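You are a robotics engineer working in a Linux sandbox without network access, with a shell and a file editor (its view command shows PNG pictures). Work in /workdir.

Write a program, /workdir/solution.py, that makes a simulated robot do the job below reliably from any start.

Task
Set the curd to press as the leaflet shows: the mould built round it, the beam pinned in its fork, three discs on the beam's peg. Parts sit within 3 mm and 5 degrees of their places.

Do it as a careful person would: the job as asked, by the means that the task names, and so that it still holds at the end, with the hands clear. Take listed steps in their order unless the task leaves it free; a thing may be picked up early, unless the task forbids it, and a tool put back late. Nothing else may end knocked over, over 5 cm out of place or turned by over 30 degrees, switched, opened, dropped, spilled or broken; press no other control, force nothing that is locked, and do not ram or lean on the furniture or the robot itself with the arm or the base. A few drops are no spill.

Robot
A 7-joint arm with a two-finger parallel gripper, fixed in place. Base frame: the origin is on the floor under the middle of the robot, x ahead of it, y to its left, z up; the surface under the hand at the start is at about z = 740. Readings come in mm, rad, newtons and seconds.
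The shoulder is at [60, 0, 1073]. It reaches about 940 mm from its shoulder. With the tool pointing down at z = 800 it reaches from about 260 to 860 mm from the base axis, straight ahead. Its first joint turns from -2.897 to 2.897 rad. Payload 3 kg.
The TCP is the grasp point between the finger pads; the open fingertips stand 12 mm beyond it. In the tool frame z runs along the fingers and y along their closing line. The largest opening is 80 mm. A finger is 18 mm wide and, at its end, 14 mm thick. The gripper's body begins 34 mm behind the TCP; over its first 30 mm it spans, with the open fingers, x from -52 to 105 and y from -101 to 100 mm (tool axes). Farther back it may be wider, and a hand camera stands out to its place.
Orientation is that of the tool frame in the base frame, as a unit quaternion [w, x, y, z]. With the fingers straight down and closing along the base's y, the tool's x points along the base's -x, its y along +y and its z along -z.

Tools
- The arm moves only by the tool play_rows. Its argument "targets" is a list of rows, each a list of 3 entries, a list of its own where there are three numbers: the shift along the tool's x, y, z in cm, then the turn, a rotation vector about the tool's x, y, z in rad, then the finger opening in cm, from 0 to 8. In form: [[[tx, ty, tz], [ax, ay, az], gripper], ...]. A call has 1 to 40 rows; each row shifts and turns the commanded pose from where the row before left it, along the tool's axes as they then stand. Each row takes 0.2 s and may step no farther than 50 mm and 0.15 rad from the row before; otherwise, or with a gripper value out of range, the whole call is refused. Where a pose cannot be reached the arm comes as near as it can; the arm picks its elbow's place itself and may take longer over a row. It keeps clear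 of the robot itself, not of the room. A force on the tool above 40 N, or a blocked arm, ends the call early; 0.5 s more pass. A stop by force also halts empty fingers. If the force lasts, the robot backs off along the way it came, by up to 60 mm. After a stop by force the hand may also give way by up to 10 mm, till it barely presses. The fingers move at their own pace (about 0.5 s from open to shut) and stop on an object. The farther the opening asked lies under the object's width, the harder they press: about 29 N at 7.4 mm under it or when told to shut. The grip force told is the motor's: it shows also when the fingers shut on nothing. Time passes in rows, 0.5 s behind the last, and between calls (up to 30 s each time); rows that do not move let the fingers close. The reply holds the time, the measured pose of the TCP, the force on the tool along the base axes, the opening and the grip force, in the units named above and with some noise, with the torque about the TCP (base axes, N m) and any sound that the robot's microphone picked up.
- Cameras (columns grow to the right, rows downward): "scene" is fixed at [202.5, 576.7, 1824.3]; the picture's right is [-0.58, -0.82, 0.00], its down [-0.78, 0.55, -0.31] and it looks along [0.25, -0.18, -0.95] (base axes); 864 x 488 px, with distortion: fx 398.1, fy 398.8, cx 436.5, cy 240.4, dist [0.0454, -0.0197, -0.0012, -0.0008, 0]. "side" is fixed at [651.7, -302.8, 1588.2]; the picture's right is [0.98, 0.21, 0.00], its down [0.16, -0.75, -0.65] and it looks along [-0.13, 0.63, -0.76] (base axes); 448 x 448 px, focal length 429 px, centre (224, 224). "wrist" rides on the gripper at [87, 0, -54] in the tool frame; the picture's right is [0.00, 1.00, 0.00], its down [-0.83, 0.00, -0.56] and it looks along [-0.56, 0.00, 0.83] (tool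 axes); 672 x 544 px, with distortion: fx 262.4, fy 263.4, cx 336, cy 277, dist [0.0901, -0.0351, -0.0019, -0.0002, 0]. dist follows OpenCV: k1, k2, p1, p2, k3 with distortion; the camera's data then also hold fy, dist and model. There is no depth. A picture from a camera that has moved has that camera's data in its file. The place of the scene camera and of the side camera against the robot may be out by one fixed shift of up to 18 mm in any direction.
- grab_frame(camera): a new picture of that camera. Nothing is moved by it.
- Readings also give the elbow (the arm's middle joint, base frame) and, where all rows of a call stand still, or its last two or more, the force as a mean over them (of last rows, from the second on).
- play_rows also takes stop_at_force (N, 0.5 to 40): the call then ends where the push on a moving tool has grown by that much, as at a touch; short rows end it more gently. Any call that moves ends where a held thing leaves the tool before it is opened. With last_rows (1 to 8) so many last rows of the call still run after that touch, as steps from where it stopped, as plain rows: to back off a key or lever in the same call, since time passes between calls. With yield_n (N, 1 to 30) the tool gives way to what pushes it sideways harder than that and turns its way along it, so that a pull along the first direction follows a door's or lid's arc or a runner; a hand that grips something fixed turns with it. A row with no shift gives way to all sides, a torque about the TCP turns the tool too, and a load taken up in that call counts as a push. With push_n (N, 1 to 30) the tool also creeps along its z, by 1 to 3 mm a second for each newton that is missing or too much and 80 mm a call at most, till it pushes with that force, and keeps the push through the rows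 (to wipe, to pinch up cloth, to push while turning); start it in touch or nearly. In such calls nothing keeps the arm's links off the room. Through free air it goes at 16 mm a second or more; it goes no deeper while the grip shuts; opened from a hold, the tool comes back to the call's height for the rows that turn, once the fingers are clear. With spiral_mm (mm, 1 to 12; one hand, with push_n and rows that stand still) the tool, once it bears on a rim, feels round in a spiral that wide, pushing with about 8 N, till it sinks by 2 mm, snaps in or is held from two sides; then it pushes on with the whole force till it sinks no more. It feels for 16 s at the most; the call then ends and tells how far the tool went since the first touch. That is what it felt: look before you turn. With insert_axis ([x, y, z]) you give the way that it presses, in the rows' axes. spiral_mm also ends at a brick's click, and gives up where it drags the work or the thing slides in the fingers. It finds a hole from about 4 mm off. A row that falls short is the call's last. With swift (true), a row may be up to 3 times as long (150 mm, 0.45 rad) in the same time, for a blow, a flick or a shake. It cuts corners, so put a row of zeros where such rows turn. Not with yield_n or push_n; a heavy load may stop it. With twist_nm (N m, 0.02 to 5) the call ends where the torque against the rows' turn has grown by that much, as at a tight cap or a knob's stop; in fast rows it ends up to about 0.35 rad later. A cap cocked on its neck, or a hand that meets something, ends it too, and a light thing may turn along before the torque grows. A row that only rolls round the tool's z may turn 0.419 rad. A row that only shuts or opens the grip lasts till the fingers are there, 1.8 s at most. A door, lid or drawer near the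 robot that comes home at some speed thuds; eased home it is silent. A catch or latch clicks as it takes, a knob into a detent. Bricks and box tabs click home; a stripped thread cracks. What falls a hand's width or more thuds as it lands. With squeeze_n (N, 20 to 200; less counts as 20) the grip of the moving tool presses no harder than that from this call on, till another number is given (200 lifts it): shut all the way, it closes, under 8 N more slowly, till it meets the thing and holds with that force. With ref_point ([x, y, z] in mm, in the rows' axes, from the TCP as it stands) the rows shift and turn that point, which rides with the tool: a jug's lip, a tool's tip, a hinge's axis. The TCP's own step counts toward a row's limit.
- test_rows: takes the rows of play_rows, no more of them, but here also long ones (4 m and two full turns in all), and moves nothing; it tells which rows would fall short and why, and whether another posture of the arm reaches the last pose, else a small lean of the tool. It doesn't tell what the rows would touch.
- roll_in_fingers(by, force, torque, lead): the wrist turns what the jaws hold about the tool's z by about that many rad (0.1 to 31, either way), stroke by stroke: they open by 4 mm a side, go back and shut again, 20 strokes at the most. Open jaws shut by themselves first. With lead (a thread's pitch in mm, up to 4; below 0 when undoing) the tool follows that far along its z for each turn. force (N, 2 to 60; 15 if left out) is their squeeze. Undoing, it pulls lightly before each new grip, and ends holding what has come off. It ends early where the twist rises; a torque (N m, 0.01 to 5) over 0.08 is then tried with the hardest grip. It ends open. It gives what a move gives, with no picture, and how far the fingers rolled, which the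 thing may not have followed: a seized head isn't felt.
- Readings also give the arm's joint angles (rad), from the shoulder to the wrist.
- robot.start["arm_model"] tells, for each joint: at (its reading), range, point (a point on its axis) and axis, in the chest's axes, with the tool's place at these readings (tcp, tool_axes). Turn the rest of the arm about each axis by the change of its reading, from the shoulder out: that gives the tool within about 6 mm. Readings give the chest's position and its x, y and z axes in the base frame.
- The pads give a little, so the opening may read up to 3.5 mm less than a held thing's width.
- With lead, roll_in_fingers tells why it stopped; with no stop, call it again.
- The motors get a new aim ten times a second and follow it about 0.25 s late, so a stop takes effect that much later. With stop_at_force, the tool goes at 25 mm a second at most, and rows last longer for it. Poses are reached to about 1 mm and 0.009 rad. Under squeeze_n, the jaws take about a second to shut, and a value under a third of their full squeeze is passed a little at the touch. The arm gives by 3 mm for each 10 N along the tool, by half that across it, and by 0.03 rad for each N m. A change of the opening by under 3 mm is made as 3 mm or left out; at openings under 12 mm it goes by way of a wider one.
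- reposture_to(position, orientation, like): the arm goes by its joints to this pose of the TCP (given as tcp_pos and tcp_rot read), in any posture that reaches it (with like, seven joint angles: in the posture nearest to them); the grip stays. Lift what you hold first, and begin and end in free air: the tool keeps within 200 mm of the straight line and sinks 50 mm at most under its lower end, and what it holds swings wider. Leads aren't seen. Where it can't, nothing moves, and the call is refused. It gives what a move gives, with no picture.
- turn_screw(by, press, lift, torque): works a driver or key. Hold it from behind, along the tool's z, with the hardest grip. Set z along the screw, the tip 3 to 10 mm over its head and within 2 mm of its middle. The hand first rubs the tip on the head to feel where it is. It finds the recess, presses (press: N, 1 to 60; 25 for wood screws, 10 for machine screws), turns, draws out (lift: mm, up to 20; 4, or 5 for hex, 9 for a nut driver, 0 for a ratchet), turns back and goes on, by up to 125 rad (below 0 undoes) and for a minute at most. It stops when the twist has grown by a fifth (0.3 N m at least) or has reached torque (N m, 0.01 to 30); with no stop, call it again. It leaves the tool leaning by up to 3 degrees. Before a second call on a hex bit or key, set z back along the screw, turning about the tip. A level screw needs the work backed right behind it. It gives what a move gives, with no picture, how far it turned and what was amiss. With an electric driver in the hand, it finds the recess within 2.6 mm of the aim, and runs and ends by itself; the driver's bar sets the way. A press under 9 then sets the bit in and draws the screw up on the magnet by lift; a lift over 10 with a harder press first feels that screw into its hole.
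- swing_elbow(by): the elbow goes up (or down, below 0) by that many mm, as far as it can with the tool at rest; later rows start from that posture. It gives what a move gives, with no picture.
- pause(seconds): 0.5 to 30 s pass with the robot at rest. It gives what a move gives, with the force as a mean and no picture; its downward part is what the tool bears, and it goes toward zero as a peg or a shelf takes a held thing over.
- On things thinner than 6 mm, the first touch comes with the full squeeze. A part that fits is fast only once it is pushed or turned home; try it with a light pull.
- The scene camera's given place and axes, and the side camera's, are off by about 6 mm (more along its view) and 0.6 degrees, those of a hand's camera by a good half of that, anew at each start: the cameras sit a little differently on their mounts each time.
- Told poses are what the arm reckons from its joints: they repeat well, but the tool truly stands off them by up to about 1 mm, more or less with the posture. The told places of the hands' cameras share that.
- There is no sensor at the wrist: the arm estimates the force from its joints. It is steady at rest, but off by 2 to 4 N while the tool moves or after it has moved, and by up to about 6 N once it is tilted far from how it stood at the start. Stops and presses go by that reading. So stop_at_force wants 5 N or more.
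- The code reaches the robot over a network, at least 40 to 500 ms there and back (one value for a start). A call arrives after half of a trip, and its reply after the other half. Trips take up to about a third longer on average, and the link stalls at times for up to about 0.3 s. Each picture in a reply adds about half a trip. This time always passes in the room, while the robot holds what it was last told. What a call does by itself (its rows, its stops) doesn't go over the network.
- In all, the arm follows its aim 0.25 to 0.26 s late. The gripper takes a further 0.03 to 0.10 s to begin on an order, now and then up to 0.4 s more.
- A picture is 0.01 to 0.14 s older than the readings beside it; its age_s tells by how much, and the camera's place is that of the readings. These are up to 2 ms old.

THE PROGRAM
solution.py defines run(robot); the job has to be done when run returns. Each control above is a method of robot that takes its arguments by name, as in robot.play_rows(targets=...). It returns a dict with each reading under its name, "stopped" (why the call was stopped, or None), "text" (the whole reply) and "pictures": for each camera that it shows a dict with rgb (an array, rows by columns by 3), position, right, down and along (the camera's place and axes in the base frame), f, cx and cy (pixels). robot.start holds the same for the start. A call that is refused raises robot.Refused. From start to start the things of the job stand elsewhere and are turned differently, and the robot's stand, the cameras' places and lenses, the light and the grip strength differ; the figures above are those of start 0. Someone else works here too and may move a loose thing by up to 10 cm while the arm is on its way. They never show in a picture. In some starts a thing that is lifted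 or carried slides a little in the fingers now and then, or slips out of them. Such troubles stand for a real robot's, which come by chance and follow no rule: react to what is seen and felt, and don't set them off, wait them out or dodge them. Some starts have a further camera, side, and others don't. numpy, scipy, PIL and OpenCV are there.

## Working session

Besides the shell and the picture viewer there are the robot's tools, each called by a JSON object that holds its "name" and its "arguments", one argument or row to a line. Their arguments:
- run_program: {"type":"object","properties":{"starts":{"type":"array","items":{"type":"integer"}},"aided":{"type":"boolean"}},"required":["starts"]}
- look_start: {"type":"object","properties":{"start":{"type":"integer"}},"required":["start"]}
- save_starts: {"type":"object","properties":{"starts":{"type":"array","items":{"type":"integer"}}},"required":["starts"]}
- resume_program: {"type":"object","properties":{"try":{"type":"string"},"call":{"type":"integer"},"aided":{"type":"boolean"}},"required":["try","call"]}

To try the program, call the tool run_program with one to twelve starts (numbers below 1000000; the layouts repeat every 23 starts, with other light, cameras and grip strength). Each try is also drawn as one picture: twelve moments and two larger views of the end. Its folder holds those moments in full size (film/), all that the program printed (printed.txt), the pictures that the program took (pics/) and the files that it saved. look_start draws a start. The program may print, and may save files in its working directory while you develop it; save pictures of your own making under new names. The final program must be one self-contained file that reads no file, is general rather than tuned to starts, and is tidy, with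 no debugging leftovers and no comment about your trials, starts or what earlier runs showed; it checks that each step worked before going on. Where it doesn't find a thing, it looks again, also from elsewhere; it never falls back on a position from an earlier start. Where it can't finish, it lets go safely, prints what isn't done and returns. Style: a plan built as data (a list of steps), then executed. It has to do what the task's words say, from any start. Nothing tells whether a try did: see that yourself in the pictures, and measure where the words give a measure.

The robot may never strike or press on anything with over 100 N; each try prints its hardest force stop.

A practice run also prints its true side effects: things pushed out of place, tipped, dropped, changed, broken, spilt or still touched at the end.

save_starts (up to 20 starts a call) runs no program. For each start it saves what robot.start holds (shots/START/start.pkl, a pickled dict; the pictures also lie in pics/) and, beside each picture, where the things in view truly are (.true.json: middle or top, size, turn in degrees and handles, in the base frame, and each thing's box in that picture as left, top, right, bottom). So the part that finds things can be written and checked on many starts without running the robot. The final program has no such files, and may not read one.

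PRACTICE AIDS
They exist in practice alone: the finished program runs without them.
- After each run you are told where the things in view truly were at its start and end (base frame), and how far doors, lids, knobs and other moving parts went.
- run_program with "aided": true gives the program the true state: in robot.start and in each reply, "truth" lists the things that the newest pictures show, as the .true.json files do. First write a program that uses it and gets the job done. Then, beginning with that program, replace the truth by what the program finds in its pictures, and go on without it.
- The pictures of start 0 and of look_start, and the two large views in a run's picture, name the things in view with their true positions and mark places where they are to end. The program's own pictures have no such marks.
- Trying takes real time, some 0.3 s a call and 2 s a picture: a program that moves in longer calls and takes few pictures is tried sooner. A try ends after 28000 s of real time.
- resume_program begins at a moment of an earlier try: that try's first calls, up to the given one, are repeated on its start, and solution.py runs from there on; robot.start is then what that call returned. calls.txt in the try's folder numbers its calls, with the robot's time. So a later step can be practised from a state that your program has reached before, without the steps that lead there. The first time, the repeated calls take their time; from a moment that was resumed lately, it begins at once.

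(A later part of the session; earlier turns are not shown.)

```bash
cd /workdir && cat src/d_find.py src/e_arm.py
```

```text
# ---------------------------------------------------------------- finding things

CELL = 2.5
ANYHOW = (8, 8, 8, 0.2, 0.2, 0.2)
# The shifts and half turns of the beam that keep its long edges on the same lines.
LENGTHWISE = [frame((x, 0, BEAM_H / 2), np.pi * axis) @ flat(0, 0, -BEAM_H / 2)
              for x in range(-120, 121, 10) for axis in (0 * X, X, Y, UP)]


class Search:
    """Looks for things in a set of views, inside a rectangle (x0, y0, x1, y1) of the table."""

    def __init__(self, views, area, known):
        self.views, self.known = views, []
        self.grid = np.stack(np.meshgrid(np.arange(area[0], area[2], CELL), np.arange(area[1], area[3], CELL)), -1)
        self.covers = [view.cover([]) for view in views]
        for body in known:
            self.add(body)

    def add(self, body):
        """Take a thing as known, so that its pixels count for nothing else."""
        self.known.append(body)
        self.covers = [np.maximum(cover, view.cover([body])) for view, cover in zip(self.views, self.covers)]

    def plan_view(self, colour, heights, level=TABLE_Z):
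        """Map of the columns that show the colour at all of the heights, but not on a known thing above `level`."""
        total, count = np.zeros(self.grid.shape[:2], np.float32), np.full(self.grid.shape[:2], 0.05, np.float32)
        coarse = np.float32(self.grid[::4, ::4])
        place = np.float32(np.stack(np.meshgrid(*[np.arange(n) / 4 for n in self.grid.shape[1::-1]]), -1))
        for view, cover in zip(self.views, self.covers):
            fit, free, bare = 1.0, 1.0, np.float32(cover < level + 3)
            for z in heights:
                pixels = np.float32(view.project(np.dstack([coarse, np.full(coarse.shape[:2], z)])))
                pixels = cv2.remap(pixels, place, None, cv2.INTER_LINEAR, borderMode=cv2.BORDER_REPLICATE)
                fit = np.minimum(fit, cv2.remap(view.colour(colour), pixels, None, cv2.INTER_LINEAR))
                free = np.minimum(free, cv2.remap(bare, pixels, None, cv2.INTER_LINEAR))
            total += fit * free
            count += free
        return total / count

    def peaks(self, plan, weigh, radius, turns, number):
        """Best (score, x, y, yaw) of a template on the map; `weigh` gives it for points in its own frame."""
        half = int(radius / CELL) + 1
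        cells = np.stack(np.meshgrid(*[np.arange(-half, half + 1) * CELL] * 2), -1)
        templates, found = [np.float32(weigh(cells @ flat(0, 0, 0, yaw)[:2, :2])) for yaw in turns], []
        best = reduce(np.maximum, (cv2.filter2D(plan, -1, one, borderType=cv2.BORDER_CONSTANT) for one in templates))
        windows = sliding_window_view(np.pad(plan, half), cells.shape[:2])
        for _ in range(number):
            row, col = np.unravel_index(best.argmax(), best.shape)
            if best[row, col] < 0.25:
                break
            around = np.s_[max(row - 3, 0):row + 4, max(col - 3, 0):col + 4]
            local = np.tensordot(templates, windows[around], ((1, 2), (2, 3))).reshape(len(turns), -1)
            found.append([(top, *self.grid[around].reshape(-1, 2)[cell], yaw)
                          for top, cell, yaw in zip(local.max(1), local.argmax(1), turns)
                          if top > best[row, col] - 0.06])
            best[np.linalg.norm(self.grid - self.grid[row, col], axis=2) < 0.6 * radius] = 0
        return found

    def guesses(self, kind, lie, level, number):
        """For each likely place, the poses in which the kind, lying as `lie` on `level`, fits the colours."""
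        corners = apply(lie, kind.patch.points)
        middle = (corners.min(0) + corners.max(0))[:2] / 2
        radius = np.linalg.norm(corners[:, :2] - middle, axis=1).max() + 14
        steps = np.arange(-radius, radius, 1.5)
        cells = np.stack(np.meshgrid(steps, steps), -1).reshape(-1, 2) + middle
        heights = np.linspace(corners[:, 2].min() + 1, corners[:, 2].max() - 1, 24 if radius > 100 else 10)
        slices = np.array([kind.patch.depth(apply(inv(lie), np.c_[cells, np.full(len(cells), z)]), solid=True) < 0
                           for z in heights])
        wide = slices.sum(1) > 0.6 * slices.sum(1).max()
        print_ = np.uint8(slices[wide].any(0)).reshape(len(steps), -1)
        away = cv2.distanceTransform(1 - print_, cv2.DIST_L2, 3) * 1.5

        def weigh(P):
            gap = cv2.remap(away, np.float32((P + radius) / 1.5), None, cv2.INTER_LINEAR, borderValue=99)
            inner, halo = gap < 0.5, (gap > 3) & (gap < 11)
            return inner / inner.sum() - 0.8 * halo / halo.sum()

        upright = abs(lie[2, 2]) > 0.99
        span = 2 * np.pi / (kind.symmetry if upright else 1)
        turns = [0.0] if kind.round and upright else np.linspace(0, span, int(span / min(8 / radius, 0.2)), False)
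        plan = self.plan_view(kind.colour, level + heights[wide][[0, -1]], level)
        return [[flat(x, y, level, yaw) @ shifted(lie, (*-middle, 0)) for _, x, y, yaw in place]
                for place in self.peaks(plan, weigh, radius, turns, number)]

    def best_views(self, shape, pose):
        """The views that show the most of a thing, and from near. The long beam takes more of them."""
        P = apply(pose, shape.points[::len(shape.points) // 40 + 1])
        worth = [view.sees(P, self.known).mean() / np.linalg.norm(view.eye - P.mean(0)) for view in self.views]
        return [self.views[i] for i in np.argsort(worth)[::-1][:7 if shape is BEAM.shape else 3]]

    def confirm(self, kind, poses, spread=ON_TABLE, contents=()):
        """Refine the most promising of the poses: (score from 0 to 1, pose). `contents` lie in the thing."""
        members = [(kind, UPRIGHT), *contents]
        shape = Group([(member.shape, T) for member, T in members], UPRIGHT) if contents else kind.shape
        views = self.best_views(kind.shape, poses[0])
        if len(poses) > 4:
            poses = sorted(poses, key=lambda T: -support(shape, T, views[:2], self.known, 2.5)[0])[:4]
        found = []
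        for pose in poses:
            pose = refine(shape, pose, views, self.known, spread)
            around = self.known + [(shape, pose)] * bool(contents)
            found.append((np.mean([evidence(member, pose @ T, views, around) for member, T in members]), pose))
        return max(found, key=lambda pair: pair[0])

    def candidates(self, kind, lies=(UPRIGHT,), level=TABLE_Z, number=3, contents=()):
        """All (score, pose) worth a look, the best first."""
        places = [poses for lie in lies for poses in self.guesses(kind, lie, level, number)]
        if contents:
            places = [poses + [T @ HALF_TURN for T in poses] for poses in places]
        return sorted((self.confirm(kind, poses, contents=contents) for poses in places), key=lambda pair: -pair[0])

    def polish(self, kind, pose):
        return best_fit(kind, beside(pose, 6), self.best_views(kind.shape, pose), self.known)

    def levels(self):
        """The heights of the table and of the known surfaces that fill the most of the search area."""
        points = np.c_[self.grid[::2, ::2].reshape(-1, 2), np.full(self.grid[::2, ::2, 0].size, TABLE_Z)]
        eye, tops = points.mean(0) + 5000 * UP, np.full(len(points), TABLE_Z)
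        for shape, T in self.known:
            length = shape.hit(apply(inv(T), eye), (points - eye) @ T[:3, :3])
            tops = np.maximum(tops, eye[2] - 5000 * length)
        heights, counts = np.unique(tops[tops > TABLE_Z + 4].round(), return_counts=True)
        return [TABLE_Z, *heights[counts > 40][np.argsort(-counts[counts > 40])[:4]]]

    def fallen(self, kind, point):
        """(score, pose) of a part that may have come to lie anyhow round a point, also on other things."""
        poses = [pose for level in self.levels() for _, pose in self.candidates(kind, LIES[kind], level, 2)]
        if point is not None:
            poses += askew(kind.shape, *stray_edges(self.views, kind.colour, self.known, point, 90 + kind.shape.radius))

        def rated(pose):
            inside = -min(lowest(kind.shape, pose) - TABLE_Z, *(gap(kind.shape, pose, *body, 0) for body in self.known))
            doubt = 0.1 * max(inside - 1.5, 0) + overlap(kind, pose, self.known)
            doubt += 0.2 * (kind is DRAIN and pose[2, 2] < 0)  # Its bare underside fits the outline of its top too.
            return evidence(kind, pose, self.views, self.known) - doubt, pose

        fits = [rated(pose) for pose in poses]
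        loose = [rated(refine(kind.shape, pose, self.views, self.known, ANYHOW)) for pose in poses]
        for _, pose in sorted(loose, key=lambda fit: -fit[0])[:3]:
            starts = [pose @ frame(step) for step in np.vstack([np.eye(3), -np.eye(3)]) * 5]
            starts += sorted((pose @ T for T in LENGTHWISE * (kind is BEAM)), key=lambda T: -rated(T)[0])[:5]
            loose += [rated(refine(kind.shape, T, self.views, self.known, ANYHOW, (5, 4, 3, 3, 2, 2))) for T in starts]
        fits += [(score - 0.04, pose) for score, pose in loose]
        score, pose = max(fits, key=lambda fit: fit[0], default=(0, UPRIGHT))
        if kind in (CURD, DISC):
            overturned = pose @ frame(2 * kind.shape.centre, np.pi * X)
            pose = max(pose, overturned, key=self.creases if kind is CURD else lambda T: T[2, 2])
        return score, pose

    def creases(self, pose):
        """How uneven the shading is where the curd has its knot; the outline does not tell top from bottom."""
        P = apply(pose, [(x, y, CURD_H) for x in range(-12, 13, 2) for y in range(-10, 11, 2)])
        shades = [view.sample(view.project(P)).sum(1) for view in self.views
                  if unit(view.eye - P[0]) @ pose[:3, 2] > 0.4 and view.sees(P, self.known).all()]
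        return max((shade.std() / shade.mean() for shade in shades), default=0)

    def table_rim(self):
        """The outline of the table top."""
        bare = cv2.erode(np.uint8(self.plan_view("table", [TABLE_Z]) > 0.7), np.ones((3, 3), np.uint8))
        _, labels, stats, _ = cv2.connectedComponentsWithStats(bare)
        largest = labels == 1 + stats[1:, cv2.CC_STAT_AREA].argmax()
        return cv2.convexHull(np.float32(self.grid[largest]))[:, 0]

    def leaflet(self):
        """The leaflet by its lower edge: table before a straight line and at its ends, but none behind it."""
        def weigh(P):
            x, y = np.abs(P[..., 0]), P[..., 1]
            inner, front = (x < 205) & (y > 4) & (y < 22), (x < 205) & (y < -6) & (y > -24)
            ends = (x > 220) & (x < 250) & (y > 0) & (y < 22)
            return 0.4 * front / front.sum() + 0.6 * ends / ends.sum() - inner / inner.sum()

        plan = self.plan_view("table", [TABLE_Z + 3])
        places = self.peaks(plan, weigh, 252, np.linspace(0, 2 * np.pi, 120, False), 3)
        found = [self.confirm(LEAFLET, [flat(x, y, TABLE_Z, yaw) @ LEAFLET_LEAN for _, x, y, yaw in place],
                              (30, 30, 3, 0.02, 0.02, 0.3)) for place in places]
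        return sorted(found, key=lambda pair: -pair[0])


def evidence(kind, pose, views, others):
    """From 0 to 1: how well edges and colour in the views agree with the thing lying at this pose."""
    edges, count = support(kind.shape, pose, views, others, {CURD: 2.0, LEAFLET: 2.5}.get(kind, 1.0))
    return edges * colour_share(kind, pose, views, others)[0] * min(count / 20, 1)


def overlap(kind, pose, others):
    """The share of a thing's volume that would lie inside the others."""
    P = apply(pose, kind.core)
    return np.mean(np.min([shape.depth(apply(inv(T), P)) for shape, T in others], 0) < 0)


def beside(pose, step):
    """The pose, and the poses round it in its own plane."""
    steps = ((0, 0), (1, 0), (-1, 0), (0, 1), (0, -1), (1, 1), (-1, 1), (1, -1), (-1, -1))
    return [pose @ flat(dx * step, dy * step, 0) for dx, dy in steps]


def best_fit(kind, starts, views, others, spread=ON_TABLE, axes=None, prior=None):
    """(evidence, pose) of the best fit from the starting poses, which are tried until one is plainly right."""
    best = (-1.0, starts[0])
    for start in starts:
        fit = refine(kind.shape, start, views, others, spread, axes=axes, prior=prior)
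        score = evidence(kind, fit, views, others)
        if score > best[0] + 0.02:
            best = (score, fit)
        if best[0] > 0.85:
            break
    return best


def edge_planes(view):
    """For each pixel, how far off the nearest edge is, and the normal of the plane through that edge and the eye."""
    image = cv2.GaussianBlur(np.log(view.rgb + 40), (0, 0), 0.7)
    dx, dy = (cv2.Sobel(image, -1, *order) * 500 for order in ((1, 0), (0, 1)))
    edges = cv2.Canny(np.int16(dx), np.int16(dy), 50, 110, L2gradient=True) > 0
    xx, xy, yy = (cv2.GaussianBlur((a * b).sum(2), (0, 0), 1.2)[edges] for a, b in ((dx, dx), (dx, dy), (dy, dy)))
    angle, pixels = np.arctan2(2 * xy, xx - yy) / 2, np.argwhere(edges)[:, ::-1]
    normals = unit(np.cross(view.rays(pixels), view.rays(pixels + np.c_[-np.sin(angle), np.cos(angle)])))
    off, nearest = cv2.distanceTransformWithLabels(np.uint8(~edges), cv2.DIST_L2, 5, labelType=cv2.DIST_LABEL_PIXEL)
    return off, normals[nearest - 1]


def stray_edges(views, colour, known, centre, reach):
    """Points and directions of a colour's edges in space that several views agree on and nothing known explains."""
    planes, found = [edge_planes(view) for view in views], []
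    tops = [apply(T, shape.bounds)[:, 2].max() for shape, T in known if shape.depth(apply(inv(T), [centre]))[0] < 60]
    heights = np.arange(TABLE_Z - 3, max(tops + [TABLE_Z + 20]) + 70, 1.5)
    for view, (off, _) in zip(views, planes):
        wanted = cv2.dilate(np.uint8(view.colour(colour) > 0.5), np.ones((5, 5), np.uint8))
        for shape, T in known:
            P, tangents = visible_edges(view, shape, T, known)[:2]
            ends = view.project(apply(T, P[:, None] + np.array([[-2], [2]]) * tangents[:, None]))
            cv2.polylines(wanted, list(np.int32(ends + 0.5)), False, 0, 2)
        rays = view.rays(np.argwhere((off == 0) & (wanted > 0))[::2, ::-1])
        P = view.eye + rays[:, None] * ((heights - view.eye[2]) / np.minimum(rays[:, 2:], -0.1))[..., None]
        P = P[(np.linalg.norm((P - centre)[..., :2], axis=2) < reach).any(1)]
        votes, spread = np.zeros(P.shape[:2]), np.zeros(P.shape + (3,), np.float32)
        for other, (off, normals) in zip(views, planes):
            pixels = other.project(P)
            weight = np.clip(1.4 - other.sample(pixels, off), 0, 1) * other.inside(pixels)
            hit = weight > 0
            normal = normals[tuple(np.int32(pixels[hit] + 0.5).T[::-1])]
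            votes += weight
            spread[hit] += weight[hit, None, None] * normal[:, None] * normal[..., None]
        likely = votes > 2.2
        votes[likely] -= 60 * np.linalg.eigvalsh(spread[likely])[:, 0]
        best = np.arange(len(P)), np.where(likely, votes, 0).argmax(1)
        values, vectors = np.linalg.eigh(spread[best])
        found.append(np.c_[P[best], vectors[..., 0]][(votes[best] > 2.2) & (values[:, 1] > 0.06)])
    found = np.vstack(found)
    found = found[np.unique(np.int32(found[:, :3] / 2.5), axis=0, return_index=True)[1]]
    clear = np.min([found[:, 2] - TABLE_Z] + [shape.depth(apply(inv(T), found[:, :3])) for shape, T in known], 0)
    found = found[(clear > 2) & (np.linalg.norm((found[:, :3] - centre)[:, :2], axis=1) < reach)]
    return found[:, :3], found[:, 3:]


def snap(shape, pose, points, directions):
    """Pull a shape's edges onto edges in space: (number of points that then lie on them, pose)."""
    tree = cKDTree(shape.points)
    for reach in (10, 8, 6, 5, 4, 3, 3, 2.5):
        local, along = apply(inv(pose), points), directions @ pose[:3, :3]
        apart, index = tree.query(local, 12)
        apart += 100 * (np.abs((shape.tangents[index] * along[:, None]).sum(2)) < 0.93)
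        close = apart.min(1) < reach
        index = index[np.arange(len(index)), apart.argmin(1)][close]
        P, tangents = shape.points[index], shape.tangents[index]
        across = np.eye(3) - tangents[:, None] * tangents[..., None]
        J = np.concatenate([across, np.cross((P - shape.centre)[:, None], across)], 2).reshape(-1, 6)
        miss = (across @ (local[close] - P)[..., None]).ravel()
        step = np.linalg.solve(J.T @ J + np.diag([0.3] * 3 + [100] * 3), J.T @ miss)
        pose = pose @ frame(shape.centre + step[:3], step[3:]) @ frame(-shape.centre)
    return len(set(index)), pose


def askew(shape, points, directions, number=12):
    """Poses, turned any way, in which a shape's edges run along the most of the edges in space."""
    P, tangents, peaks = shape.points[shape.convex], shape.tangents[shape.convex], []
    P, tangents = P[::len(P) // 150 + 1], tangents[::len(P) // 150 + 1]
    for R in Rotation.random(5000, random_state=0).as_matrix() if len(points) > 10 else ():
        seen, own = np.nonzero(np.abs(directions @ R @ tangents.T) > 0.96)
        if len(seen):
            places = points[seen] - (P[own] - shape.centre) @ R.T
            cells = np.int32(places / 7) @ (1, 1000, 1000000)
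            _, first, count = np.unique(cells, return_index=True, return_counts=True)
            peaks.append((count.max(), frame(places[first[count.argmax()]] - R @ shape.centre, R)))
    fits = [snap(shape, pose, points, directions) for _, pose in sorted(peaks, key=lambda peak: -peak[0])[:150]]
    poses = []
    for _, pose in sorted(fits, key=lambda fit: -fit[0]):
        if all(np.abs(apply(pose, shape.bounds) - apply(T, shape.bounds)).max() > 3 for T in poses):
            poses.append(pose)
    return poses[:number]
# ---------------------------------------------------------------- the arm

DOWN = frame(rot=np.diag([-1.0, 1, -1]))
MAX_ROWS = 40


class Trouble(Exception):
    """Something did not go as planned; the text says what."""


def twist(angles):
    """How far the upper arm or the forearm has rolled away from the elbow-up posture; 1 is too far."""
    return max(abs(angles[2]), abs(angles[4]) / 2.2)


class Linkage:
    """The arm's geometry: which poses it reaches with ease, and where its links are then."""

    def __init__(self, start):
        model = start["arm_model"]
        chest = frame(start["chest position"], np.array(start["chest axes"], float).T)
        self.rest, self.range = np.array(model["at"]), np.array(model["range"])
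        self.points, self.axes = apply(chest, model["point"]), unit(model["axis"]) @ chest[:3, :3].T
        self.tool = chest @ frame(model["tcp"], Rotation.from_matrix(np.array(model["tool_axes"]).T).as_matrix())
        self.shoulder = self.points[1]

    def polar(self, point):
        """Radius and bearing of a point about the first joint."""
        x, y = (point - self.shoulder)[:2]
        return np.hypot(x, y), np.arctan2(y, x)

    def split(self, tool):
        """Radius, bearing, height, heading and lean of a tool pose. The heading is the one the wrist can take."""
        radius, bearing = self.polar(tool[:3, 3])
        middle = bearing - self.range[6].mean()
        heading = middle + wrap(yaw_of(tool @ DOWN) - middle)
        return np.r_[radius, bearing, tool[2, 3], heading, rotvec(flat(0, 0, 0, -heading) @ tool @ DOWN)]

    def join(self, values):
        radius, bearing, z, heading = values[:4]
        x, y = self.shoulder[:2] + radius * np.array([np.cos(bearing), np.sin(bearing)])
        return flat(x, y, z, heading) @ frame(rot=values[4:]) @ DOWN

    def drawn_in(self, tool, radius, z):
        """An upright pose on the tool's bearing, with a heading near the tool's that is easy on the wrist."""
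        _, bearing, _, heading = self.split(tool)[:4]
        roll = np.clip(bearing - heading, *(self.range[6] + (0.6, -0.6)))
        return self.join(np.r_[radius, bearing, z, bearing - roll, 0, 0, 0])

    def forward(self, angles):
        """A point on each joint's axis, the axes, and the tool's pose."""
        T, points, axes = np.eye(4), [], []
        for point, axis, turn in zip(self.points, self.axes, angles - self.rest):
            points.append(apply(T, point))
            axes.append(T[:3, :3] @ axis)
            R = cv2.Rodrigues(axis * turn)[0]
            T = T @ frame(point - R @ point, R)
        return np.array(points), np.array(axes), T @ self.tool

    def may_reach(self, tool):
        """A quick test that rules out poses which are plainly too far."""
        wrist = apply(tool, (0, 0, -207)) - self.shoulder
        ahead = abs(wrist @ tool[:3, 2])
        return np.hypot(ahead, np.sqrt(wrist @ wrist - ahead ** 2) - 88) < 718

    def solve(self, tool, angles, moving=1):
        """The joint angles nearest to the given ones that reach the pose, or None."""
        for _ in range(14):
            points, axes, now = self.forward(angles)
            miss = np.r_[(tool - now)[:3, 3] / 300, cv2.Rodrigues(tool[:3, :3] @ now[:3, :3].T)[0].ravel()]
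            if np.abs(miss).max() < 0.003:
                return angles
            J = np.c_[np.cross(axes, now[:3, 3] - points) / 300, axes].T * moving
            step = J.T @ np.linalg.solve(J @ J.T + 1e-3 * np.eye(6), miss)
            angles = np.clip(angles + step / max(1, np.abs(step).max() / 0.7), *self.range.T)
        return None

    def posture(self, tool):
        """Joint angles with the elbow up that reach the pose, or None."""
        _, bearing, _, heading = self.split(tool)[:4]
        return self.solve(tool, np.array([bearing, 0.4, 0, 1.7, 0, 1.1, bearing - heading]), np.arange(7) != 2)

    def descent(self, tool):
        """The postures by which the arm comes down to a pose, turning its joints as little as it can; or None."""
        postures = [self.posture(raised(tool, 110))]
        for height in (70, 35, 0):
            postures.append(None if postures[-1] is None else self.solve(raised(tool, height), postures[-1]))
        return None if postures[-1] is None else postures

    def strain(self, angles):
        """0 for an easy posture, growing to 1 at a joint's limit or with the arm stretched out or twisted."""
        room = np.minimum(angles - self.range[:, 0], self.range[:, 1] - angles).min()
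        stretch = np.linalg.norm(self.forward(angles)[0][5] - self.shoulder)
        kink = abs(np.sin(angles[4])) * (0.7 - abs(angles[5]))
        return max(0, 1 - room / 0.4, (stretch - 660) / 55, (270 - stretch) / 85, kink, twist(angles))

    def links(self, angles):
        """Centres and radii of balls that cover the wrist and the forearm."""
        points, axes, tool = self.forward(angles)
        wrist, forearm, side = points[5], axes[4], axes[5]
        balls = [(apply(tool, (0, 0, -z)), 49) for z in (140, 175, 210, 245)]
        balls.append(((wrist + balls[2][0]) / 2, 52))
        balls += [(wrist - back * forearm + out * side, radius) for back, out, radius in (
            (0, 0, 53), (0, 45, 55), (0, 85, 62), (55, 85, 47), (105, 75, 48), (160, 50, 56), (215, 15, 62),
            (270, 0, 62), (330, 0, 66))]
        return np.array([ball[0] for ball in balls]), np.array([ball[1] for ball in balls])

    def swing(self, a, b, pace=35.0):
        """Poses from a to b, in an arc about the first joint, about `pace` mm apart."""
        a, b = self.split(a), self.split(b)
        d = np.abs(b - a)
        length = np.linalg.norm([d[0], d[1] * max(a[0], b[0]), d[2]])
        count = int(max(length / pace, (d[3] + np.linalg.norm(d[4:])) * 300 / pace)) + 1
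        return [self.join(a + (b - a) * (i + 1) / count) for i in range(count)]


def straight(a, b, pace):
    """Poses on the line from a to b, at most `pace` mm apart."""
    step = offset(b, a)
    count = int(max(np.linalg.norm(step[:3]) / pace, np.linalg.norm(step[3:]) / min(0.1, pace / 100))) + 1
    return [nudged(a, step * (i + 1) / count) for i in range(count)]


def distance(a, b):
    return np.linalg.norm((a - b)[:3, 3])


class Arm:
    """Moves the tool. `tool` is its measured pose, `aim` the pose that the arm is holding it toward."""

    def __init__(self, robot):
        self.robot, self.linkage = robot, Linkage(robot.start)
        self.opening, self.held_width = min(robot.start["grip_width"], 80.0), 0.0
        self.read(robot.start)
        self.aim = self.tool

    def read(self, reply):
        w, x, y, z = reply["tcp_rot"]
        self.tool = frame(reply["tcp_pos"], Rotation.from_quat([x, y, z, w]).as_matrix())
        self.width, self.stopped = reply["grip_width"], reply["stopped"]
        self.angles, self.elbow = np.array(reply["joint angles"]), np.array(reply["elbow"])

    def reckon(self, path, in_touch):
        """The aim after a call. Small misses are mostly friction, so only a part of them is believed."""
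        if self.stopped and (not in_touch or "measured" in self.stopped):
            return self.tool
        if self.stopped:
            fine = [T for a, b in zip(path, path[1:]) for T in straight(a, b, 0.1)]
            return min(fine, key=lambda T: distance(T, self.tool))
        miss = offset(self.tool, path[-1])
        shares = 0.3 + 0.3 * np.linalg.norm(miss[:3]), 0.2 + 40 * np.linalg.norm(miss[3:])
        return path[-1] if in_touch else nudged(path[-1], miss * np.minimum(np.repeat(shares, 3), 1))

    def play(self, poses, **options):
        """Go through the poses; tells why the arm stopped early, if it did.
        Rows count in tenths of a mm, so each makes up for what the one before was rounded by."""
        for i in range(0, len(poses), MAX_ROWS):
            path, rows = [self.aim], []
            for pose in poses[i:i + MAX_ROWS]:
                step = inv(path[-1]) @ pose
                shift, turn = step[:3, 3].round(1), rotvec(step).round(4)
                path.append(path[-1] @ frame(shift, turn))
                rows.append([(shift / 10).tolist(), turn.tolist(), self.opening / 10])
            self.read(self.robot.play_rows(targets=rows, **options))
            self.aim = self.reckon(path, "stop_at_force" in options)
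            if self.width < self.held_width - 3.5:
                raise Trouble("it slipped out of the fingers")
            if self.stopped:
                break
        return self.stopped

    def follow(self, poses):
        """Go through free air."""
        if self.play(poses + poses[-1:]):
            raise Trouble(f"the arm stopped on its way ({self.stopped})")

    def move(self, target, pace=20.0, within=1.0):
        """Go straight to a pose through free air, and close in on it."""
        for _ in range(4):
            self.follow(straight(self.aim, target, pace))
            if distance(self.tool, target) < within and np.linalg.norm(offset(self.tool, target)[3:]) < 0.011 * within:
                return
        if distance(self.tool, target) > 2 * within + 2:
            raise Trouble("the arm does not reach its aim")

    def feel(self, target, near, pace=1.0, force=6.0):
        """Go toward a pose until something is in the way; tells whether the tool came within `near` of it."""
        touched = self.play(straight(self.aim, target, pace), stop_at_force=force)
        return not touched or distance(self.tool, target) < near

    def grip(self, opening, **options):
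        self.opening, self.held_width = float(np.clip(opening, 0, 80)), 0.0
        self.play([self.aim] * 3, **options)

    def raise_elbow(self):
        """The elbow drifts sideways by itself; bring it back to where the plans expect it."""
        angles = self.linkage.posture(self.tool)
        if angles is not None and np.linalg.norm(self.linkage.forward(angles)[0][3] - self.elbow) > 35:
            self.read(self.robot.swing_elbow(by=200))
            self.aim = self.tool

    def reposture(self, tool):
        """Go by the joints to the elbow-up posture at a pose that is well clear of everything."""
        x, y, z, w = Rotation.from_matrix(tool[:3, :3]).as_quat().tolist()
        like = self.linkage.posture(tool).tolist()
        with suppress(self.robot.Refused):
            self.read(self.robot.reposture_to(position=tool[:3, 3].tolist(), orientation=[w, x, y, z], like=like))
        self.aim = self.tool
```

```bash
cd /workdir && cat src/f_plan.py src/g_room.py
```

```text
# ---------------------------------------------------------------- grips and routes

LEANS = np.radians([0, 8, -8, 16, -16, 25, -25, 35, -35, 45, -45])
COMPASS = np.linspace(0, 2 * np.pi, 16, endpoint=False)
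FINGERTIPS = np.array(list(product((-9.5, 9.5), (-14.5, 14.5), [12.0])))
STEEP = np.radians(np.arange(-63, 64, 7))
SKEWS = np.radians(np.arange(-35, 36, 5))
# The room that the fingers, the gripper's body and the arm's links need at least, and would like to have (mm).
NEED, WISH = np.array([0.8, 3.0, 5.0]), np.array([3.0, 12.0, 35.0])
CARRY_ROOM, CARRY_HEIGHT = 18.0, 85.0
PLAY = 5.0  # The fingers open by this much on each side of a part.


class Grip:
    """The tool's pose in a part's frame, the width between the pads, and how little we like it."""

    def __init__(self, pose, width, cost):
        self.pose, self.width, self.cost = pose, width, cost


def pinches(width, closing, tips, way=-UP, leans=LEANS):
    """Grips that close along `closing`, with the fingertips coming along `way` as far as one of `tips`.
    A tip is x, y, z and its cost."""
    grips = []
    for *tip, cost in tips:
        for side in (1, -1):
            axes = frame(rot=np.array([np.cross(side * closing, way), side * closing, way]).T)
            for lean in leans:
                tcp = np.array(tip) - way * (12 * np.cos(lean) + 9.5 * abs(np.sin(lean)))
                grips.append(Grip(shifted(axes @ frame(rot=lean * Y), tcp), width,
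                                  cost + (2.0 if lean < 0 else 1.5) * lean ** 2))
    return grips


GRIPS = {
    BEAKER: (pinches(51, Y, [(0, 0, 26, 0), (0, 0, 33, 0.7)])
             + pinches(49, Y, [(10, 0, z, 2) for z in (22, 32)], X, STEEP)
             + pinches(46, Y, [(0, 0, 22, 2)], UP, STEEP)),
    DRAIN: (pinches(6, Y, [(x, 52, 13.8, abs(x) / 50) for x in (0, 18, -18, 36, -36, 55, -55)])
            + pinches(6, X, [(x, y, 13.8, 0.8 + abs(y) / 60) for x in (72, -72) for y in (0, 18, -18, 35, -35)])
            + pinches(6, Y, [(x, -52, 13.8, 0.6 + abs(x) / 60) for x in (26, -26, 55, -55)])
            + pinches(26, X, [(0, -68, 8.5, 1.5)])),
    SHORT: (pinches(8, Y, [(x, 0, z, abs(abs(x) - 18) / 40 + (z - 41) / 20)
                           for x in (18, -18, 8, -8, 32, -32) for z in (41, 47, 54)])
            + pinches(8, Y, [(x, 0, 55, 2) for x in (-18, -5)], X, STEEP)
            + pinches(66.2, UP, [(x, -2.4, 33.1, 2) for x in (-18, -5, 5, 18)], -Y, STEEP)),
    LONG: (pinches(8, Y, [(x, 0, 46.5, abs(x) / 20) for x in (0, 14, -14, 28, -28)])
           + pinches(8, Y, [(x, 0, 50, 2) for x in (-36, -25)], X, STEEP)
           + pinches(59.3, UP, [(x, -2.4, 29.65, 2) for x in (-30, -15, 15, 30)], -Y, STEEP)),
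    CURD: (pinches(50, Y, [(x, 0, z, abs(x) / 20 + (z - 16) / 15) for x in (0, 10, -10, 20, -20) for z in (16, 23, 29)])
           + pinches(50, Y, [(x, 0, 22, 2) for x in (-10, -18)], X, STEEP)
           + pinches(43, UP, [(x, 2, 22, 2) for x in (-10, 10)], -Y, STEEP)),
    LID: ([grip for turn in np.radians([0, 22.5, -22.5, 45, -45, 67.5, -67.5, 90])
           for grip in pinches(28, flat(0, 0, 0, turn)[:3, 0], [(0, 0, 15, 0.3 * abs(turn))])]
          + pinches(54, Y, [(x, 0, 6, 3) for x in (-15, 0)], X, STEEP)
          + pinches(54, Y, [(x, 0, 14, 3) for x in (-10, 10)], UP, STEEP)),
    PEG: (pinches(21.6, Y, [(0, 0, 22, 0), (0, 0, 29, 0.6)])
          + pinches(21.6, Y, [(8.5, 0, z, 2) for z in (26, 33)], X, STEEP)
          + pinches(21.6, Y, [(0, 0, 26, 2)], UP, STEEP)
          + pinches(PEG_H, UP, [(8.5, 0, PEG_H / 2, 4)], X, STEEP[6:-6])),
    BEAM: pinches(16, Y, [(x, 0, z, abs(x + 85) / 90 + (z - 4) / 10) for x in range(-100, 100, 15)
                          for z in (4, 10, 15)]),
    PIN: (pinches(18.8, X, [(0, -12.8, -7.5, 0), (0, -15, -7.5, 0.4)])
          + pinches(18.8, X, [(0, -17, 0, 2)], -Y, STEEP)),
    DISC: pinches(53, Y, [(0, 0, 2, 0), (0, 0, 5, 1), (0, 0, 7.5, 3)]),
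}
# Grips that are good enough to set a fallen part up again, but not to build it in.
RIGHTING = {
    DRAIN: pinches(26, X, [(0, -57.5, z, 3) for z in (6, 18)], Y, STEEP),
    BEAM: [grip for side in (1, -1) for x in range(-90, 91, 30)
           for grip in pinches(BEAM_H, UP, [(x, 5 * side, BEAM_H / 2, 2 + abs(x) / 60)], side * Y)],
}
BY_THE_PEG = [grip for side in (1, -1)
              for grip in pinches(10, X, [(BEAM_PEG_X, 6.5 * side, BEAM_H + 24, 2)], side * Y, STEEP)]
ROLLING = (CURD, PEG, PIN, BEAKER)  # These roll over under a fingertip, but turn to the pads when gripped askew.
ROLLS = {SHORT: (0, 0.1, -0.1), LONG: (0, 0.1, -0.1), DRAIN: (0, 0.1, -0.1, 0.2, -0.2, 0.3, -0.3)}


def alike(kind, pose):
    """The poses in which a thing looks and works the same."""
    count = 24 if kind.round else kind.symmetry
    return [pose @ flat(0, 0, 0, 2 * np.pi * i / count) for i in range(count)]


def room_for(shape, pose, bodies, enough=30.0):
    """How far a shape is from the table and from the bodies, up to `enough`."""
    least = min(lowest(shape, pose) - TABLE_Z, enough)
    for body in bodies:
        if least > 0:
            least = gap(shape, pose, *body, least)
    return least


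def roofed(shapes, bodies):
    """Whether something hangs over the shapes, so that they cannot be lifted straight up."""
    floor = min(lowest(*shape) for shape in shapes)
    return any(gap(shape, raised(T, height), *roof, 9) < 8 for roof in bodies if lowest(*roof) > floor + 55
               for height in range(20, 260, 25) for shape, T in shapes)


def lies_over(body, shape, pose):
    """Whether a body keeps a shape from coming to a pose, or leaving it, straight up."""
    return (lowest(*body) > lowest(shape, pose) - 4
            and any(gap(shape, raised(pose, height), *body, 0) < -1.5 for height in range(0, 150, 10)))


def stances(heading):
    """(effort, turn from the heading, tool axes, corners of the shut fingertips) of ways to hold the hand down."""
    for turn, lean, roll in product(COMPASS, np.arange(-3, 8) / 8, np.arange(-3, 4) / 9):
        axes = flat(0, 0, 0, heading + turn) @ frame(rot=(roll, -lean, 0)) @ DOWN
        yield 0.5 * lean ** 2 + 2 * roll ** 2 + 0.5 * bool(lean and roll), turn, axes, apply(axes, FINGERTIPS)


def touches(body, heading):
    """(effort, tool pose, True) of the ways to set the shut fingertips on top of a part."""
    eye, sides = body.middle + 1000 * UP, body.pose[:3, :3] * np.ptp(body.shape.bounds, axis=0)
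    level = np.delete(sides, np.abs(body.pose[2, :3]).argmax(), axis=1)
    rays = body.middle + list(product((-0.45, -0.25, 0, 0.25, 0.45), repeat=2)) @ level.T - eye
    lengths = body.shape.hit(apply(inv(body.pose), eye), rays @ body.pose[:3, :3])
    spots = [eye + length * ray for length, ray in zip(lengths, rays) if np.isfinite(length)]
    for (effort, _, axes, tips), spot in product(stances(heading), spots):
        effort += 0.5 + 3 * (body.kind in ROLLING) + np.linalg.norm((spot - eye)[:2]) / 50
        yield effort, shifted(axes, spot - tips[tips[:, 2] < tips[:, 2].min() + 0.1].mean(0) + 3.5 * UP), True


def pushes(body, heading):
    """(effort, tool pose, False) of the ways to set the shut fingertips down behind a part, to push it."""
    way, P = flat(0, 0, 0, heading)[:3, 0], apply(body.pose, body.shape.points) - body.middle
    behind = body.middle + way * (P @ way).min() + UP * (P[:, 2].min() + 3)
    for (effort, turn, axes, tips), lead in product(stances(heading), (3, 14)):
        spread = tips - tips.mean(0)
        front = tips.mean(0) + way * ((spread @ way).max() + lead) + UP * spread[:, 2].min()
        yield effort + abs(np.sin(2 * turn)) + lead / 30, shifted(axes, behind - front), False


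class Move:
    """A way to take a part from the pose `source` to the pose `goal`: it is gripped at `pick`, from `opening`."""

    def __init__(self, cost=np.inf, grip=None, source=None, pick=None, opening=0.0, goal=None):
        self.cost, self.grip, self.source, self.pick, self.opening, self.goal = cost, grip, source, pick, opening, goal


class Planner:
    """Finds poses and ways that the arm can take without touching anything."""

    def __init__(self, linkage):
        self.linkage = linkage

    def link_room(self, angles, bodies):
        centres, radii = self.linkage.links(angles)
        floor = (centres[:, 2] - radii).min() - WISH[2]
        tall = [body for body in bodies if body.middle[2] + body.shape.radius > floor]
        distances = [centres[:, 2] - TABLE_Z] + [shape.depth(apply(inv(T), centres), solid=True) for shape, T in tall]
        return (np.min(distances, 0) - radii).min()

    def cost(self, tool, opening, bodies):
        """How awkward it is to come down to a pose from above; inf if it cannot be done."""
        if tool[2, 2] > -0.3 or abs(tool[2, 1]) > 0.35 or not self.linkage.may_reach(tool):
            return np.inf
        rooms = WISH.copy()
        for i, (shape, T) in zip((1, 0, 0), hand_bodies(tool, opening)):
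            rooms[i] = room_for(shape, T, bodies, rooms[i])
            if rooms[i] < NEED[i]:
                return np.inf
        if roofed(hand_bodies(tool, 80), bodies):
            return np.inf
        postures = self.linkage.descent(tool)
        if postures is None:
            return np.inf
        rooms[2] = min(self.link_room(angles, bodies) for angles in postures[-2:])
        strain = max(self.linkage.strain(postures[end]) for end in (0, -1))
        if rooms[2] < NEED[2] or strain > 0.94:
            return np.inf
        _, bearing, _, heading = self.linkage.split(tool)[:4]
        tight = np.clip((WISH - rooms) / (WISH - NEED), 0, 1)
        return 2 * strain ** 2 + 2 * (tight ** 2).sum() + 0.04 * (heading - bearing) ** 2

    def pick(self, kind, grip, source, bodies, limit):
        """The best way to close a grip on a part. With the hand rolled, the closing pads tip the part up."""
        best, bottom = Move(limit), lowest(kind.shape, source)
        around = bodies + [Body(kind, source)]
        for roll in ROLLS.get(kind, (0,)):
            extra = grip.cost + (roll != 0) + (roll / 0.2) ** 2
            for T in alike(kind, source) if extra < best.cost else ():
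                tool = T @ grip.pose
                side = tool[:3, 1] * np.sign(roll)
                pivot = frame(np.r_[tool[:2, 3] + side[:2] * grip.width / 2, bottom])
                tip = pivot @ frame(rot=np.cross(UP, side) * abs(roll)) @ inv(pivot)
                opening = min(80, grip.width + 2 * (PLAY + (tool[2, 3] + 10 - bottom) * abs(roll)))
                if lowest(kind.shape, tip @ T) > bottom - 1.5:
                    cost = extra + self.cost(tip @ tool, opening, around)
                    if cost < best.cost:
                        best = Move(cost, grip, T, tip @ tool, opening)
        return best

    def transfer(self, kind, source, goals, bodies, run_up=np.zeros(3), limit=np.inf, grips=None):
        """The best move of a part to one of the goals, which it comes to from `run_up` beside."""
        best, grips = Move(limit), sorted(grips or GRIPS[kind], key=lambda grip: grip.cost)
        for grip in () if roofed([(kind.shape, source)], bodies) else grips:
            move = self.pick(kind, grip, source, bodies, best.cost - 0.05)
            if move.grip:
                cost, goal = self.put(kind, grip, goals, bodies, run_up)
                if move.cost + cost < best.cost:
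                    best = Move(move.cost + cost, grip, move.source, move.pick, move.opening, goal)
        return best

    def put(self, kind, grip, goals, bodies, run_up=np.zeros(3)):
        """(cost, pose) of the goal at which a part held in the grip is left most easily."""
        return min(((max(self.cost(shifted(T @ grip.pose, share * run_up), min(grip.width + 2 * PLAY, 80),
                                   bodies + [Body(kind, goal)]) for share in range(1 + run_up.any())), T)
                    for goal in goals for T in alike(kind, goal)), key=lambda pair: pair[0], default=(np.inf, None))

    def usable(self, ways, bodies):
        """The best of the (effort, tool pose, on top) that the shut fingers can be brought to."""
        rated = ((effort + 0.3 * self.cost(tool, 0, bodies), tool, on_top)
                 for effort, tool, on_top in sorted(ways, key=lambda way: way[0]))
        return list(islice((way for way in rated if np.isfinite(way[0])), 60))

    def clasp(self, body, goals, bodies):
        """The best move of a part that is held askew, between the pads' corners."""
        grips = (Grip(nudged(grip.pose, np.r_[0, 0, 0, skew * body.pose[2, :3]]), grip.width + 20,
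                      grip.cost + 6 * abs(skew)) for grip in GRIPS[body.kind] for skew in SKEWS)
        return self.transfer(body.kind, body.pose, goals, bodies, grips=grips)

    def slide(self, body, bodies, allowed):
        """(tool pose, on top, shift) with which the fingertips slide a part to an allowed place to be gripped."""
        drags, best = self.usable(touches(body, yaw_of(bodies[0].pose)), bodies + [body]), (np.inf, None, None, None)
        for heading in yaw_of(bodies[0].pose) + COMPASS:
            going = None
            for length in range(10, 170, 10):
                shift = length * flat(0, 0, 0, heading)[:3, 0]
                pose = shifted(body.pose, shift)
                if min(gap(body.shape, raised(pose, 2), *other, 1) for other in bodies) < 0 or not allowed(pose):
                    break
                if length % 30:
                    continue
                going = self.usable(pushes(body, heading), bodies + [body]) + drags if going is None else going
                going = [way for way in going if np.isfinite(self.cost(shifted(way[1], shift), 0, bodies))]
                if not going:
                    break
                effort, *way = min(((effort + 3 * on_top * max(unit(shift) @ tool[:3, 2], 0), tool, on_top)
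                                    for effort, tool, on_top in going), key=lambda way: way[0])
                for grip in () if roofed([(body.shape, pose)], bodies) else GRIPS[body.kind]:
                    move = self.pick(body.kind, grip, pose, bodies, best[0] - effort - length / 100 - 0.05)
                    if move.grip:
                        best = (move.cost + effort + length / 100, *way, shift)
        return best[1:]

    def free(self, tool, opening, bodies, load=None):
        """Whether the tool, with the (shape, pose in the tool's frame) it carries, can pass through this pose."""
        shapes = ([(load[0], tool @ load[1])] if load else []) + hand_bodies(tool, opening)
        if any(lowest(*shape) < TABLE_Z + CARRY_HEIGHT or room_for(*shape, bodies, CARRY_ROOM) < CARRY_ROOM
               for shape in shapes):
            return False
        angles = self.linkage.posture(tool)
        return angles is not None and self.linkage.strain(angles) < 1 and self.link_room(angles, bodies) > CARRY_ROOM

    def clear_above(self, tool, *setting):
        """The lowest free pose straight above the tool."""
        poses = (raised(tool, height) for height in range(0, 300, 15))
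        return next((T for T in poses if self.free(T, *setting)), raised(tool, 90))

    def highest(self, tool, z, *setting):
        """The highest free pose straight above the tool, up to the height z."""
        poses = (raised(tool, height) for height in np.arange(z - tool[2, 3], 0, -10))
        return next((T for T in poses if self.free(T, *setting)), tool)

    def route(self, start, end, *setting):
        """Poses that lead up, across at the lowest height that is free, and down to the end.
        Where that is out of reach, the arm draws in and holds the tool upright on its way."""
        first, last = self.clear_above(start, *setting), self.clear_above(end, *setting)
        for radius in (None, 560, 440):
            for z in np.arange(max(first[2, 3], last[2, 3]), TABLE_Z + 500, 20.0):
                drawn_in = [self.linkage.drawn_in(T, radius, z) for T in (start, end) if radius]
                stops = [self.highest(first, z, *setting), *drawn_in, self.highest(last, z, *setting)]
                across = [T for a, b in zip(stops, stops[1:]) for T in self.linkage.swing(a, b)]
                if all(self.free(T, *setting) for T in across[:-1:3] + across[1:-1:3] + across[2:-1:3]):
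                    up, down = straight(start, stops[0], 25), straight(stops[-1], end, 25)
                    return up + up[-1:] + across + across[-1:] + down
        raise Trouble("there is no free way for the arm")


# ---------------------------------------------------------------- what is where

KIT = ((BEAM, 1), (DRAIN, 1), (RACK, 1), (REST, 1), (LID, 1), (CURD, 1), (BEAKER, 1), (DISC, 3), (PEG, 1))
FOUND = {CURD: 0.6, BEAKER: 0.3, DISC: 0.55, BEAM: 0.52}
YAWS = (0, 0.018, -0.018, 0.036, -0.036)
ROUND_ABOUT = (2.9, 2.0, 1.0, 0, -0.7, -1.4)
ANCHOR, SWING = (1.0, 1.0, 0.7, 0.003, 0.003, 0.003), (0.4, 0.3, 0.3, 0.003, 0.01, 0.01)


def found(kind, score):
    return score > FOUND.get(kind, 0.42)


def camera_over(point, heading, tilt, away):
    """The tool pose from which the camera looks at a point, tilted from straight down toward `heading`."""
    camera = flat(*point, heading) @ frame(rot=-tilt * Y) @ DOWN @ flat(0, 0, -away, np.pi / 2)
    return camera @ inv(CAMERA)


def without(bodies, *some):
    return [body for body in bodies if body not in some]


def built_from(kind, bodies):
    """The built thing of a kind, and all that was built after it."""
    built = [body for body in bodies if body.built]
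    return built[[body.kind for body in built].index(kind):]


class Room:
    """The things on the table as the hand camera has shown them, and the arm's way among them."""

    def __init__(self, robot):
        self.robot, self.arm = robot, Arm(robot)
        self.planner = Planner(self.arm.linkage)
        self.bodies, self.lost, self.mount, self.table, self.rim = [], [], np.eye(4), None, None
        self.held, self.in_hand, self.skew, self.biases = None, np.eye(4), np.eye(4), []

    def others(self, *bodies):
        return without(self.bodies, *bodies)

    def setting(self):
        """What the planner has to mind on a way: the opening, the things around and the load."""
        return self.arm.opening, self.others(self.held), self.held and (self.held.shape, self.in_hand)

    def travel(self, target):
        """Go round all things to a pose. An arm that has twisted itself first goes high up and starts afresh."""
        arm = self.arm
        for _ in range(2):
            if twist(arm.angles) > 1:
                top = arm.linkage.drawn_in(arm.aim, 560, TABLE_Z + 400)
                arm.follow(self.planner.route(arm.aim, top, *self.setting()))
                arm.reposture(top)
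            arm.follow(self.planner.route(arm.aim, target, *self.setting()))
            arm.raise_elbow()
            if twist(arm.angles) <= 1:
                break
        if distance(arm.tool, target) > 3:
            arm.move(target, within=3.0)

    def look(self):
        picture = self.robot.grab_frame(camera="wrist")["pictures"]["wrist"]
        self.biases.append((told_pose(picture) @ inv(CAMERA) - self.arm.tool)[:3, 3])
        view = View(picture, self.arm.width, self.mount, self.table, np.median(self.biases, axis=0))
        self.skew = np.eye(4)
        if self.held:
            self.held.pose = view.tool @ self.in_hand
        return view

    def lever(self):
        """The beam and its discs, as far as they are built: they swing together in the play of the hinge."""
        return [body for body in self.bodies if body.built and body.kind in (BEAM, DISC)]

    def follow_lever(self, views):
        """Note how the beam has sunk under its load, or swung aside."""
        lever, hinge = self.lever(), self.bodies[0].pose @ frame(HINGE)
        if lever:
            shape, others = Group(lever, hinge), self.others(*lever)
            fits = [refine(shape, hinge @ flat(0, 0, 0, yaw), views, others, SWING, axes=hinge) for yaw in YAWS]
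            swung = max(fits, key=lambda T: support(shape, T, views, others)[0] + 0.03 * (T is fits[0]))
            for body in lever:
                body.pose = swung @ inv(hinge) @ body.pose
                if body.kind is DISC:
                    body.goal = swung @ inv(hinge) @ body.goal

    def anchor(self, view, base):
        """Correct a view by all that stands fast, and then by the base kind and what is built on that."""
        for kind in dict.fromkeys((PRESS, base)):
            parts = without(built_from(kind, self.bodies), *self.lever() * (kind is not BEAM))
            pose = parts[0].pose
            skew = pose @ inv(refine(Group(parts, pose), pose, [view], self.others(*parts), ANCHOR, (4, 3, 2, 2)))
            view.correct(skew)
            self.skew = skew @ self.skew
        if self.held:
            self.held.pose = view.tool @ self.in_hand
        return view

    def look_at(self, point, turns, away, tilts=(0.45, 0.2, 0.7, 0.0, -0.25, 0.9)):
        """Pictures of a point from as many sides as there are turns (rad), where the arm can get there."""
        bearing, views = self.arm.linkage.polar(point)[1], []
        for turn in turns:
            poses = (camera_over(point, bearing + turn, tilt, away + more)
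                     for more, tilt in product((0, 40, 80, 140), tilts))
            pose = next((T for T in poses if self.planner.free(T, self.arm.opening, self.bodies)
                         and not roofed(hand_bodies(T, 80), self.bodies)), None)
            if pose is not None:
                self.travel(pose)
                views.append(self.look())
        return views

    def table_bearings(self):
        """The first and last bearing under which the fixed camera shows table within reach."""
        view = View(self.robot.start["pictures"]["scene"])
        view.table = table_colour([view])
        bearings = np.radians(np.arange(-150, 151, 2))
        pixels = view.project(np.array([[self.arm.linkage.join(np.r_[r, bearing, TABLE_Z, 0, 0, 0, 0])[:3, 3]
                                         for r in range(250, 860, 20)] for bearing in bearings]))
        shown = bearings[((view.sample(pixels, view.colour("table")) > 0.5) & view.inside(pixels)).sum(1) > 2]
        return (shown[0], shown[-1]) if len(shown) > 20 else (bearings[30], bearings[-30])

    def sweep(self, stops):
        """Pictures of the whole table from high above it: out along it, and back with the camera turned."""
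        first, last = self.table_bearings()
        bearings = np.linspace(first + 0.2, last - 0.2, stops)
        if self.arm.linkage.polar(self.arm.tool[:3, 3])[1] > bearings.mean():
            bearings = bearings[::-1]
        views = []
        for radius, turn, tilt, order in ((645, 0, 0.3, 1), (620, np.pi / 2, 0, -1)):
            for bearing in bearings[::order]:
                point = self.arm.linkage.join(np.r_[radius, bearing, TABLE_Z, 0, 0, 0, 0])[:3, 3]
                self.travel(camera_over(point, bearing + turn, tilt, 400 / np.cos(tilt)))
                views.append(self.look())
        return views

    def search(self, views, centre=None, reach=0):
        eyes = np.array([view.eye[:2] for view in views])
        low, high = (eyes.min(0) - 450, eyes.max(0) + 450) if centre is None else (centre - reach, centre + reach)
        return Search(views, (*low[:2], *high[:2]), self.bodies)

    def survey(self):
        """Find the press, learn from it how the camera sits on the hand, and find the rest."""
        self.arm.grip(80)
        self.bodies, self.lost, views = [], [], []
        for stops in (5, 8):
            views += self.sweep(stops)
            self.table = table_colour(views)
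            for view in views:
                view.table = self.table
            for _, pose in self.search(views).candidates(PRESS, number=2):
                pose, self.mount = calibrate(PRESS.shape, pose, views, [], np.eye(4))
                if evidence(PRESS, pose, views, []) > 0.6:
                    self.bodies.append(Body(PRESS, pose, built=True))
                    return self.take_stock(views)
        raise Trouble("the press is not to be seen")

    def take_stock(self, views):
        press = self.bodies[0]
        self.bodies += [Body(LEAFLET, pose) for score, pose in self.search(views).leaflet()[:1] if score > 0.55]
        views += self.look_at(apply(press.pose, (-40, -20, PLINTH_Z)), (2.9, 1.5, 0, -1.3), 270)
        press.pose, self.mount = calibrate(PRESS.shape, press.pose, views, self.others(press), self.mount)
        search = self.search(views)
        for kind, count in KIT:
            missing = count - self.gather(search, kind, count, CONTENTS.get(kind, ()))
            self.lost += [(kind, None, CONTENTS.get(kind, ()))] * missing
        self.rim = search.table_rim()
        press.pose, self.mount = calibrate(PRESS.shape, press.pose, views, self.others(press), self.mount)
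        self.find_lost()
        return True

    def gather(self, search, kind, count, contents):
        """Add up to `count` upright things of a kind, with what they hold, to the known ones; tells how many."""
        fits, taken = search.candidates(kind, (UPRIGHT,), TABLE_Z, count + 2, contents), 0
        if not contents:
            fits = sorted((search.polish(kind, pose) for score, pose in fits if score > 0.25), key=lambda fit: -fit[0])
        for score, pose in fits:
            apart = all(distance(pose, body.pose) > 15 for body in self.bodies if body.kind is kind)
            if taken < count and apart and found(kind, score):
                taken += 1
                holder = Body(kind, pose)
                for body in [holder] + [Body(member, pose @ T, holder=holder) for member, T in contents]:
                    self.bodies.append(body)
                    search.add(body)
        return taken

    def lose(self, body):
        """Note that a thing, with what it holds, is no longer where it was."""
        inside = [other for other in self.bodies if other.holder is body]
        self.bodies = self.others(body, *inside)
        self.lost.append((body.kind, body.middle, [(other.kind, inv(body.pose) @ other.pose) for other in inside]))

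    def find_lost(self):
        self.lost = [entry for entry in self.lost if not self.find(*entry)]

    def find(self, kind, near, contents):
        """Look for a thing round the place where it was, and then all over the table; tells whether it is found."""
        best = (0.0, None)
        for close in (False,) if near is None else (True, False):
            if close:
                views = self.look_at(np.r_[near[:2], TABLE_Z + 20], ROUND_ABOUT, 300, (0.5, 0.3, 0.7, 0.1, -0.25))
                search = self.search(views, near, 150 + kind.shape.radius)
            else:
                search = self.search(self.sweep(7))
            if kind in CONTENTS:
                if self.gather(search, kind, 1, contents):
                    return True
                continue
            best = max(best, search.fallen(kind, near if close else None), key=lambda fit: fit[0])
            if best[0] > 0.68:
                break
        if found(kind, best[0]):
            self.bodies.append(Body(kind, best[1]))
        return found(kind, best[0])

    def on_table(self, point, margin):
        return cv2.pointPolygonTest(self.rim, (float(point[0]), float(point[1])), True) > margin

    def free_spots(self, radius, count, bodies, near):
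        """The handiest places on the table where a thing of that radius leaves room for the hand."""
        low, high = self.rim.min(0), self.rim.max(0)
        spots = product(np.arange(low[0], high[0], 15), np.arange(low[1], high[1], 15), [TABLE_Z])
        spots = np.array([spot for spot in spots if self.on_table(spot, radius + 10)])
        spare = np.min([shape.depth(apply(inv(T), spots + height * UP), solid=True) - radius - 0.4 * height
                        for shape, T in bodies for height in (5, 50, 190)], 0)
        reach = np.array([self.arm.linkage.polar(spot)[0] for spot in spots])
        worth = np.minimum(spare, 50) - 0.25 * np.maximum(np.abs(reach - 550) - 70, 0)
        worth -= 0.02 * np.linalg.norm(spots - near, axis=1)
        worth[spare < 8] = -np.inf
        chosen = []
        while len(chosen) < count and np.isfinite(worth).any():
            chosen.append(spots[worth.argmax()])
            worth[np.linalg.norm(spots - chosen[-1], axis=1) < 70] = -np.inf
        return chosen
```

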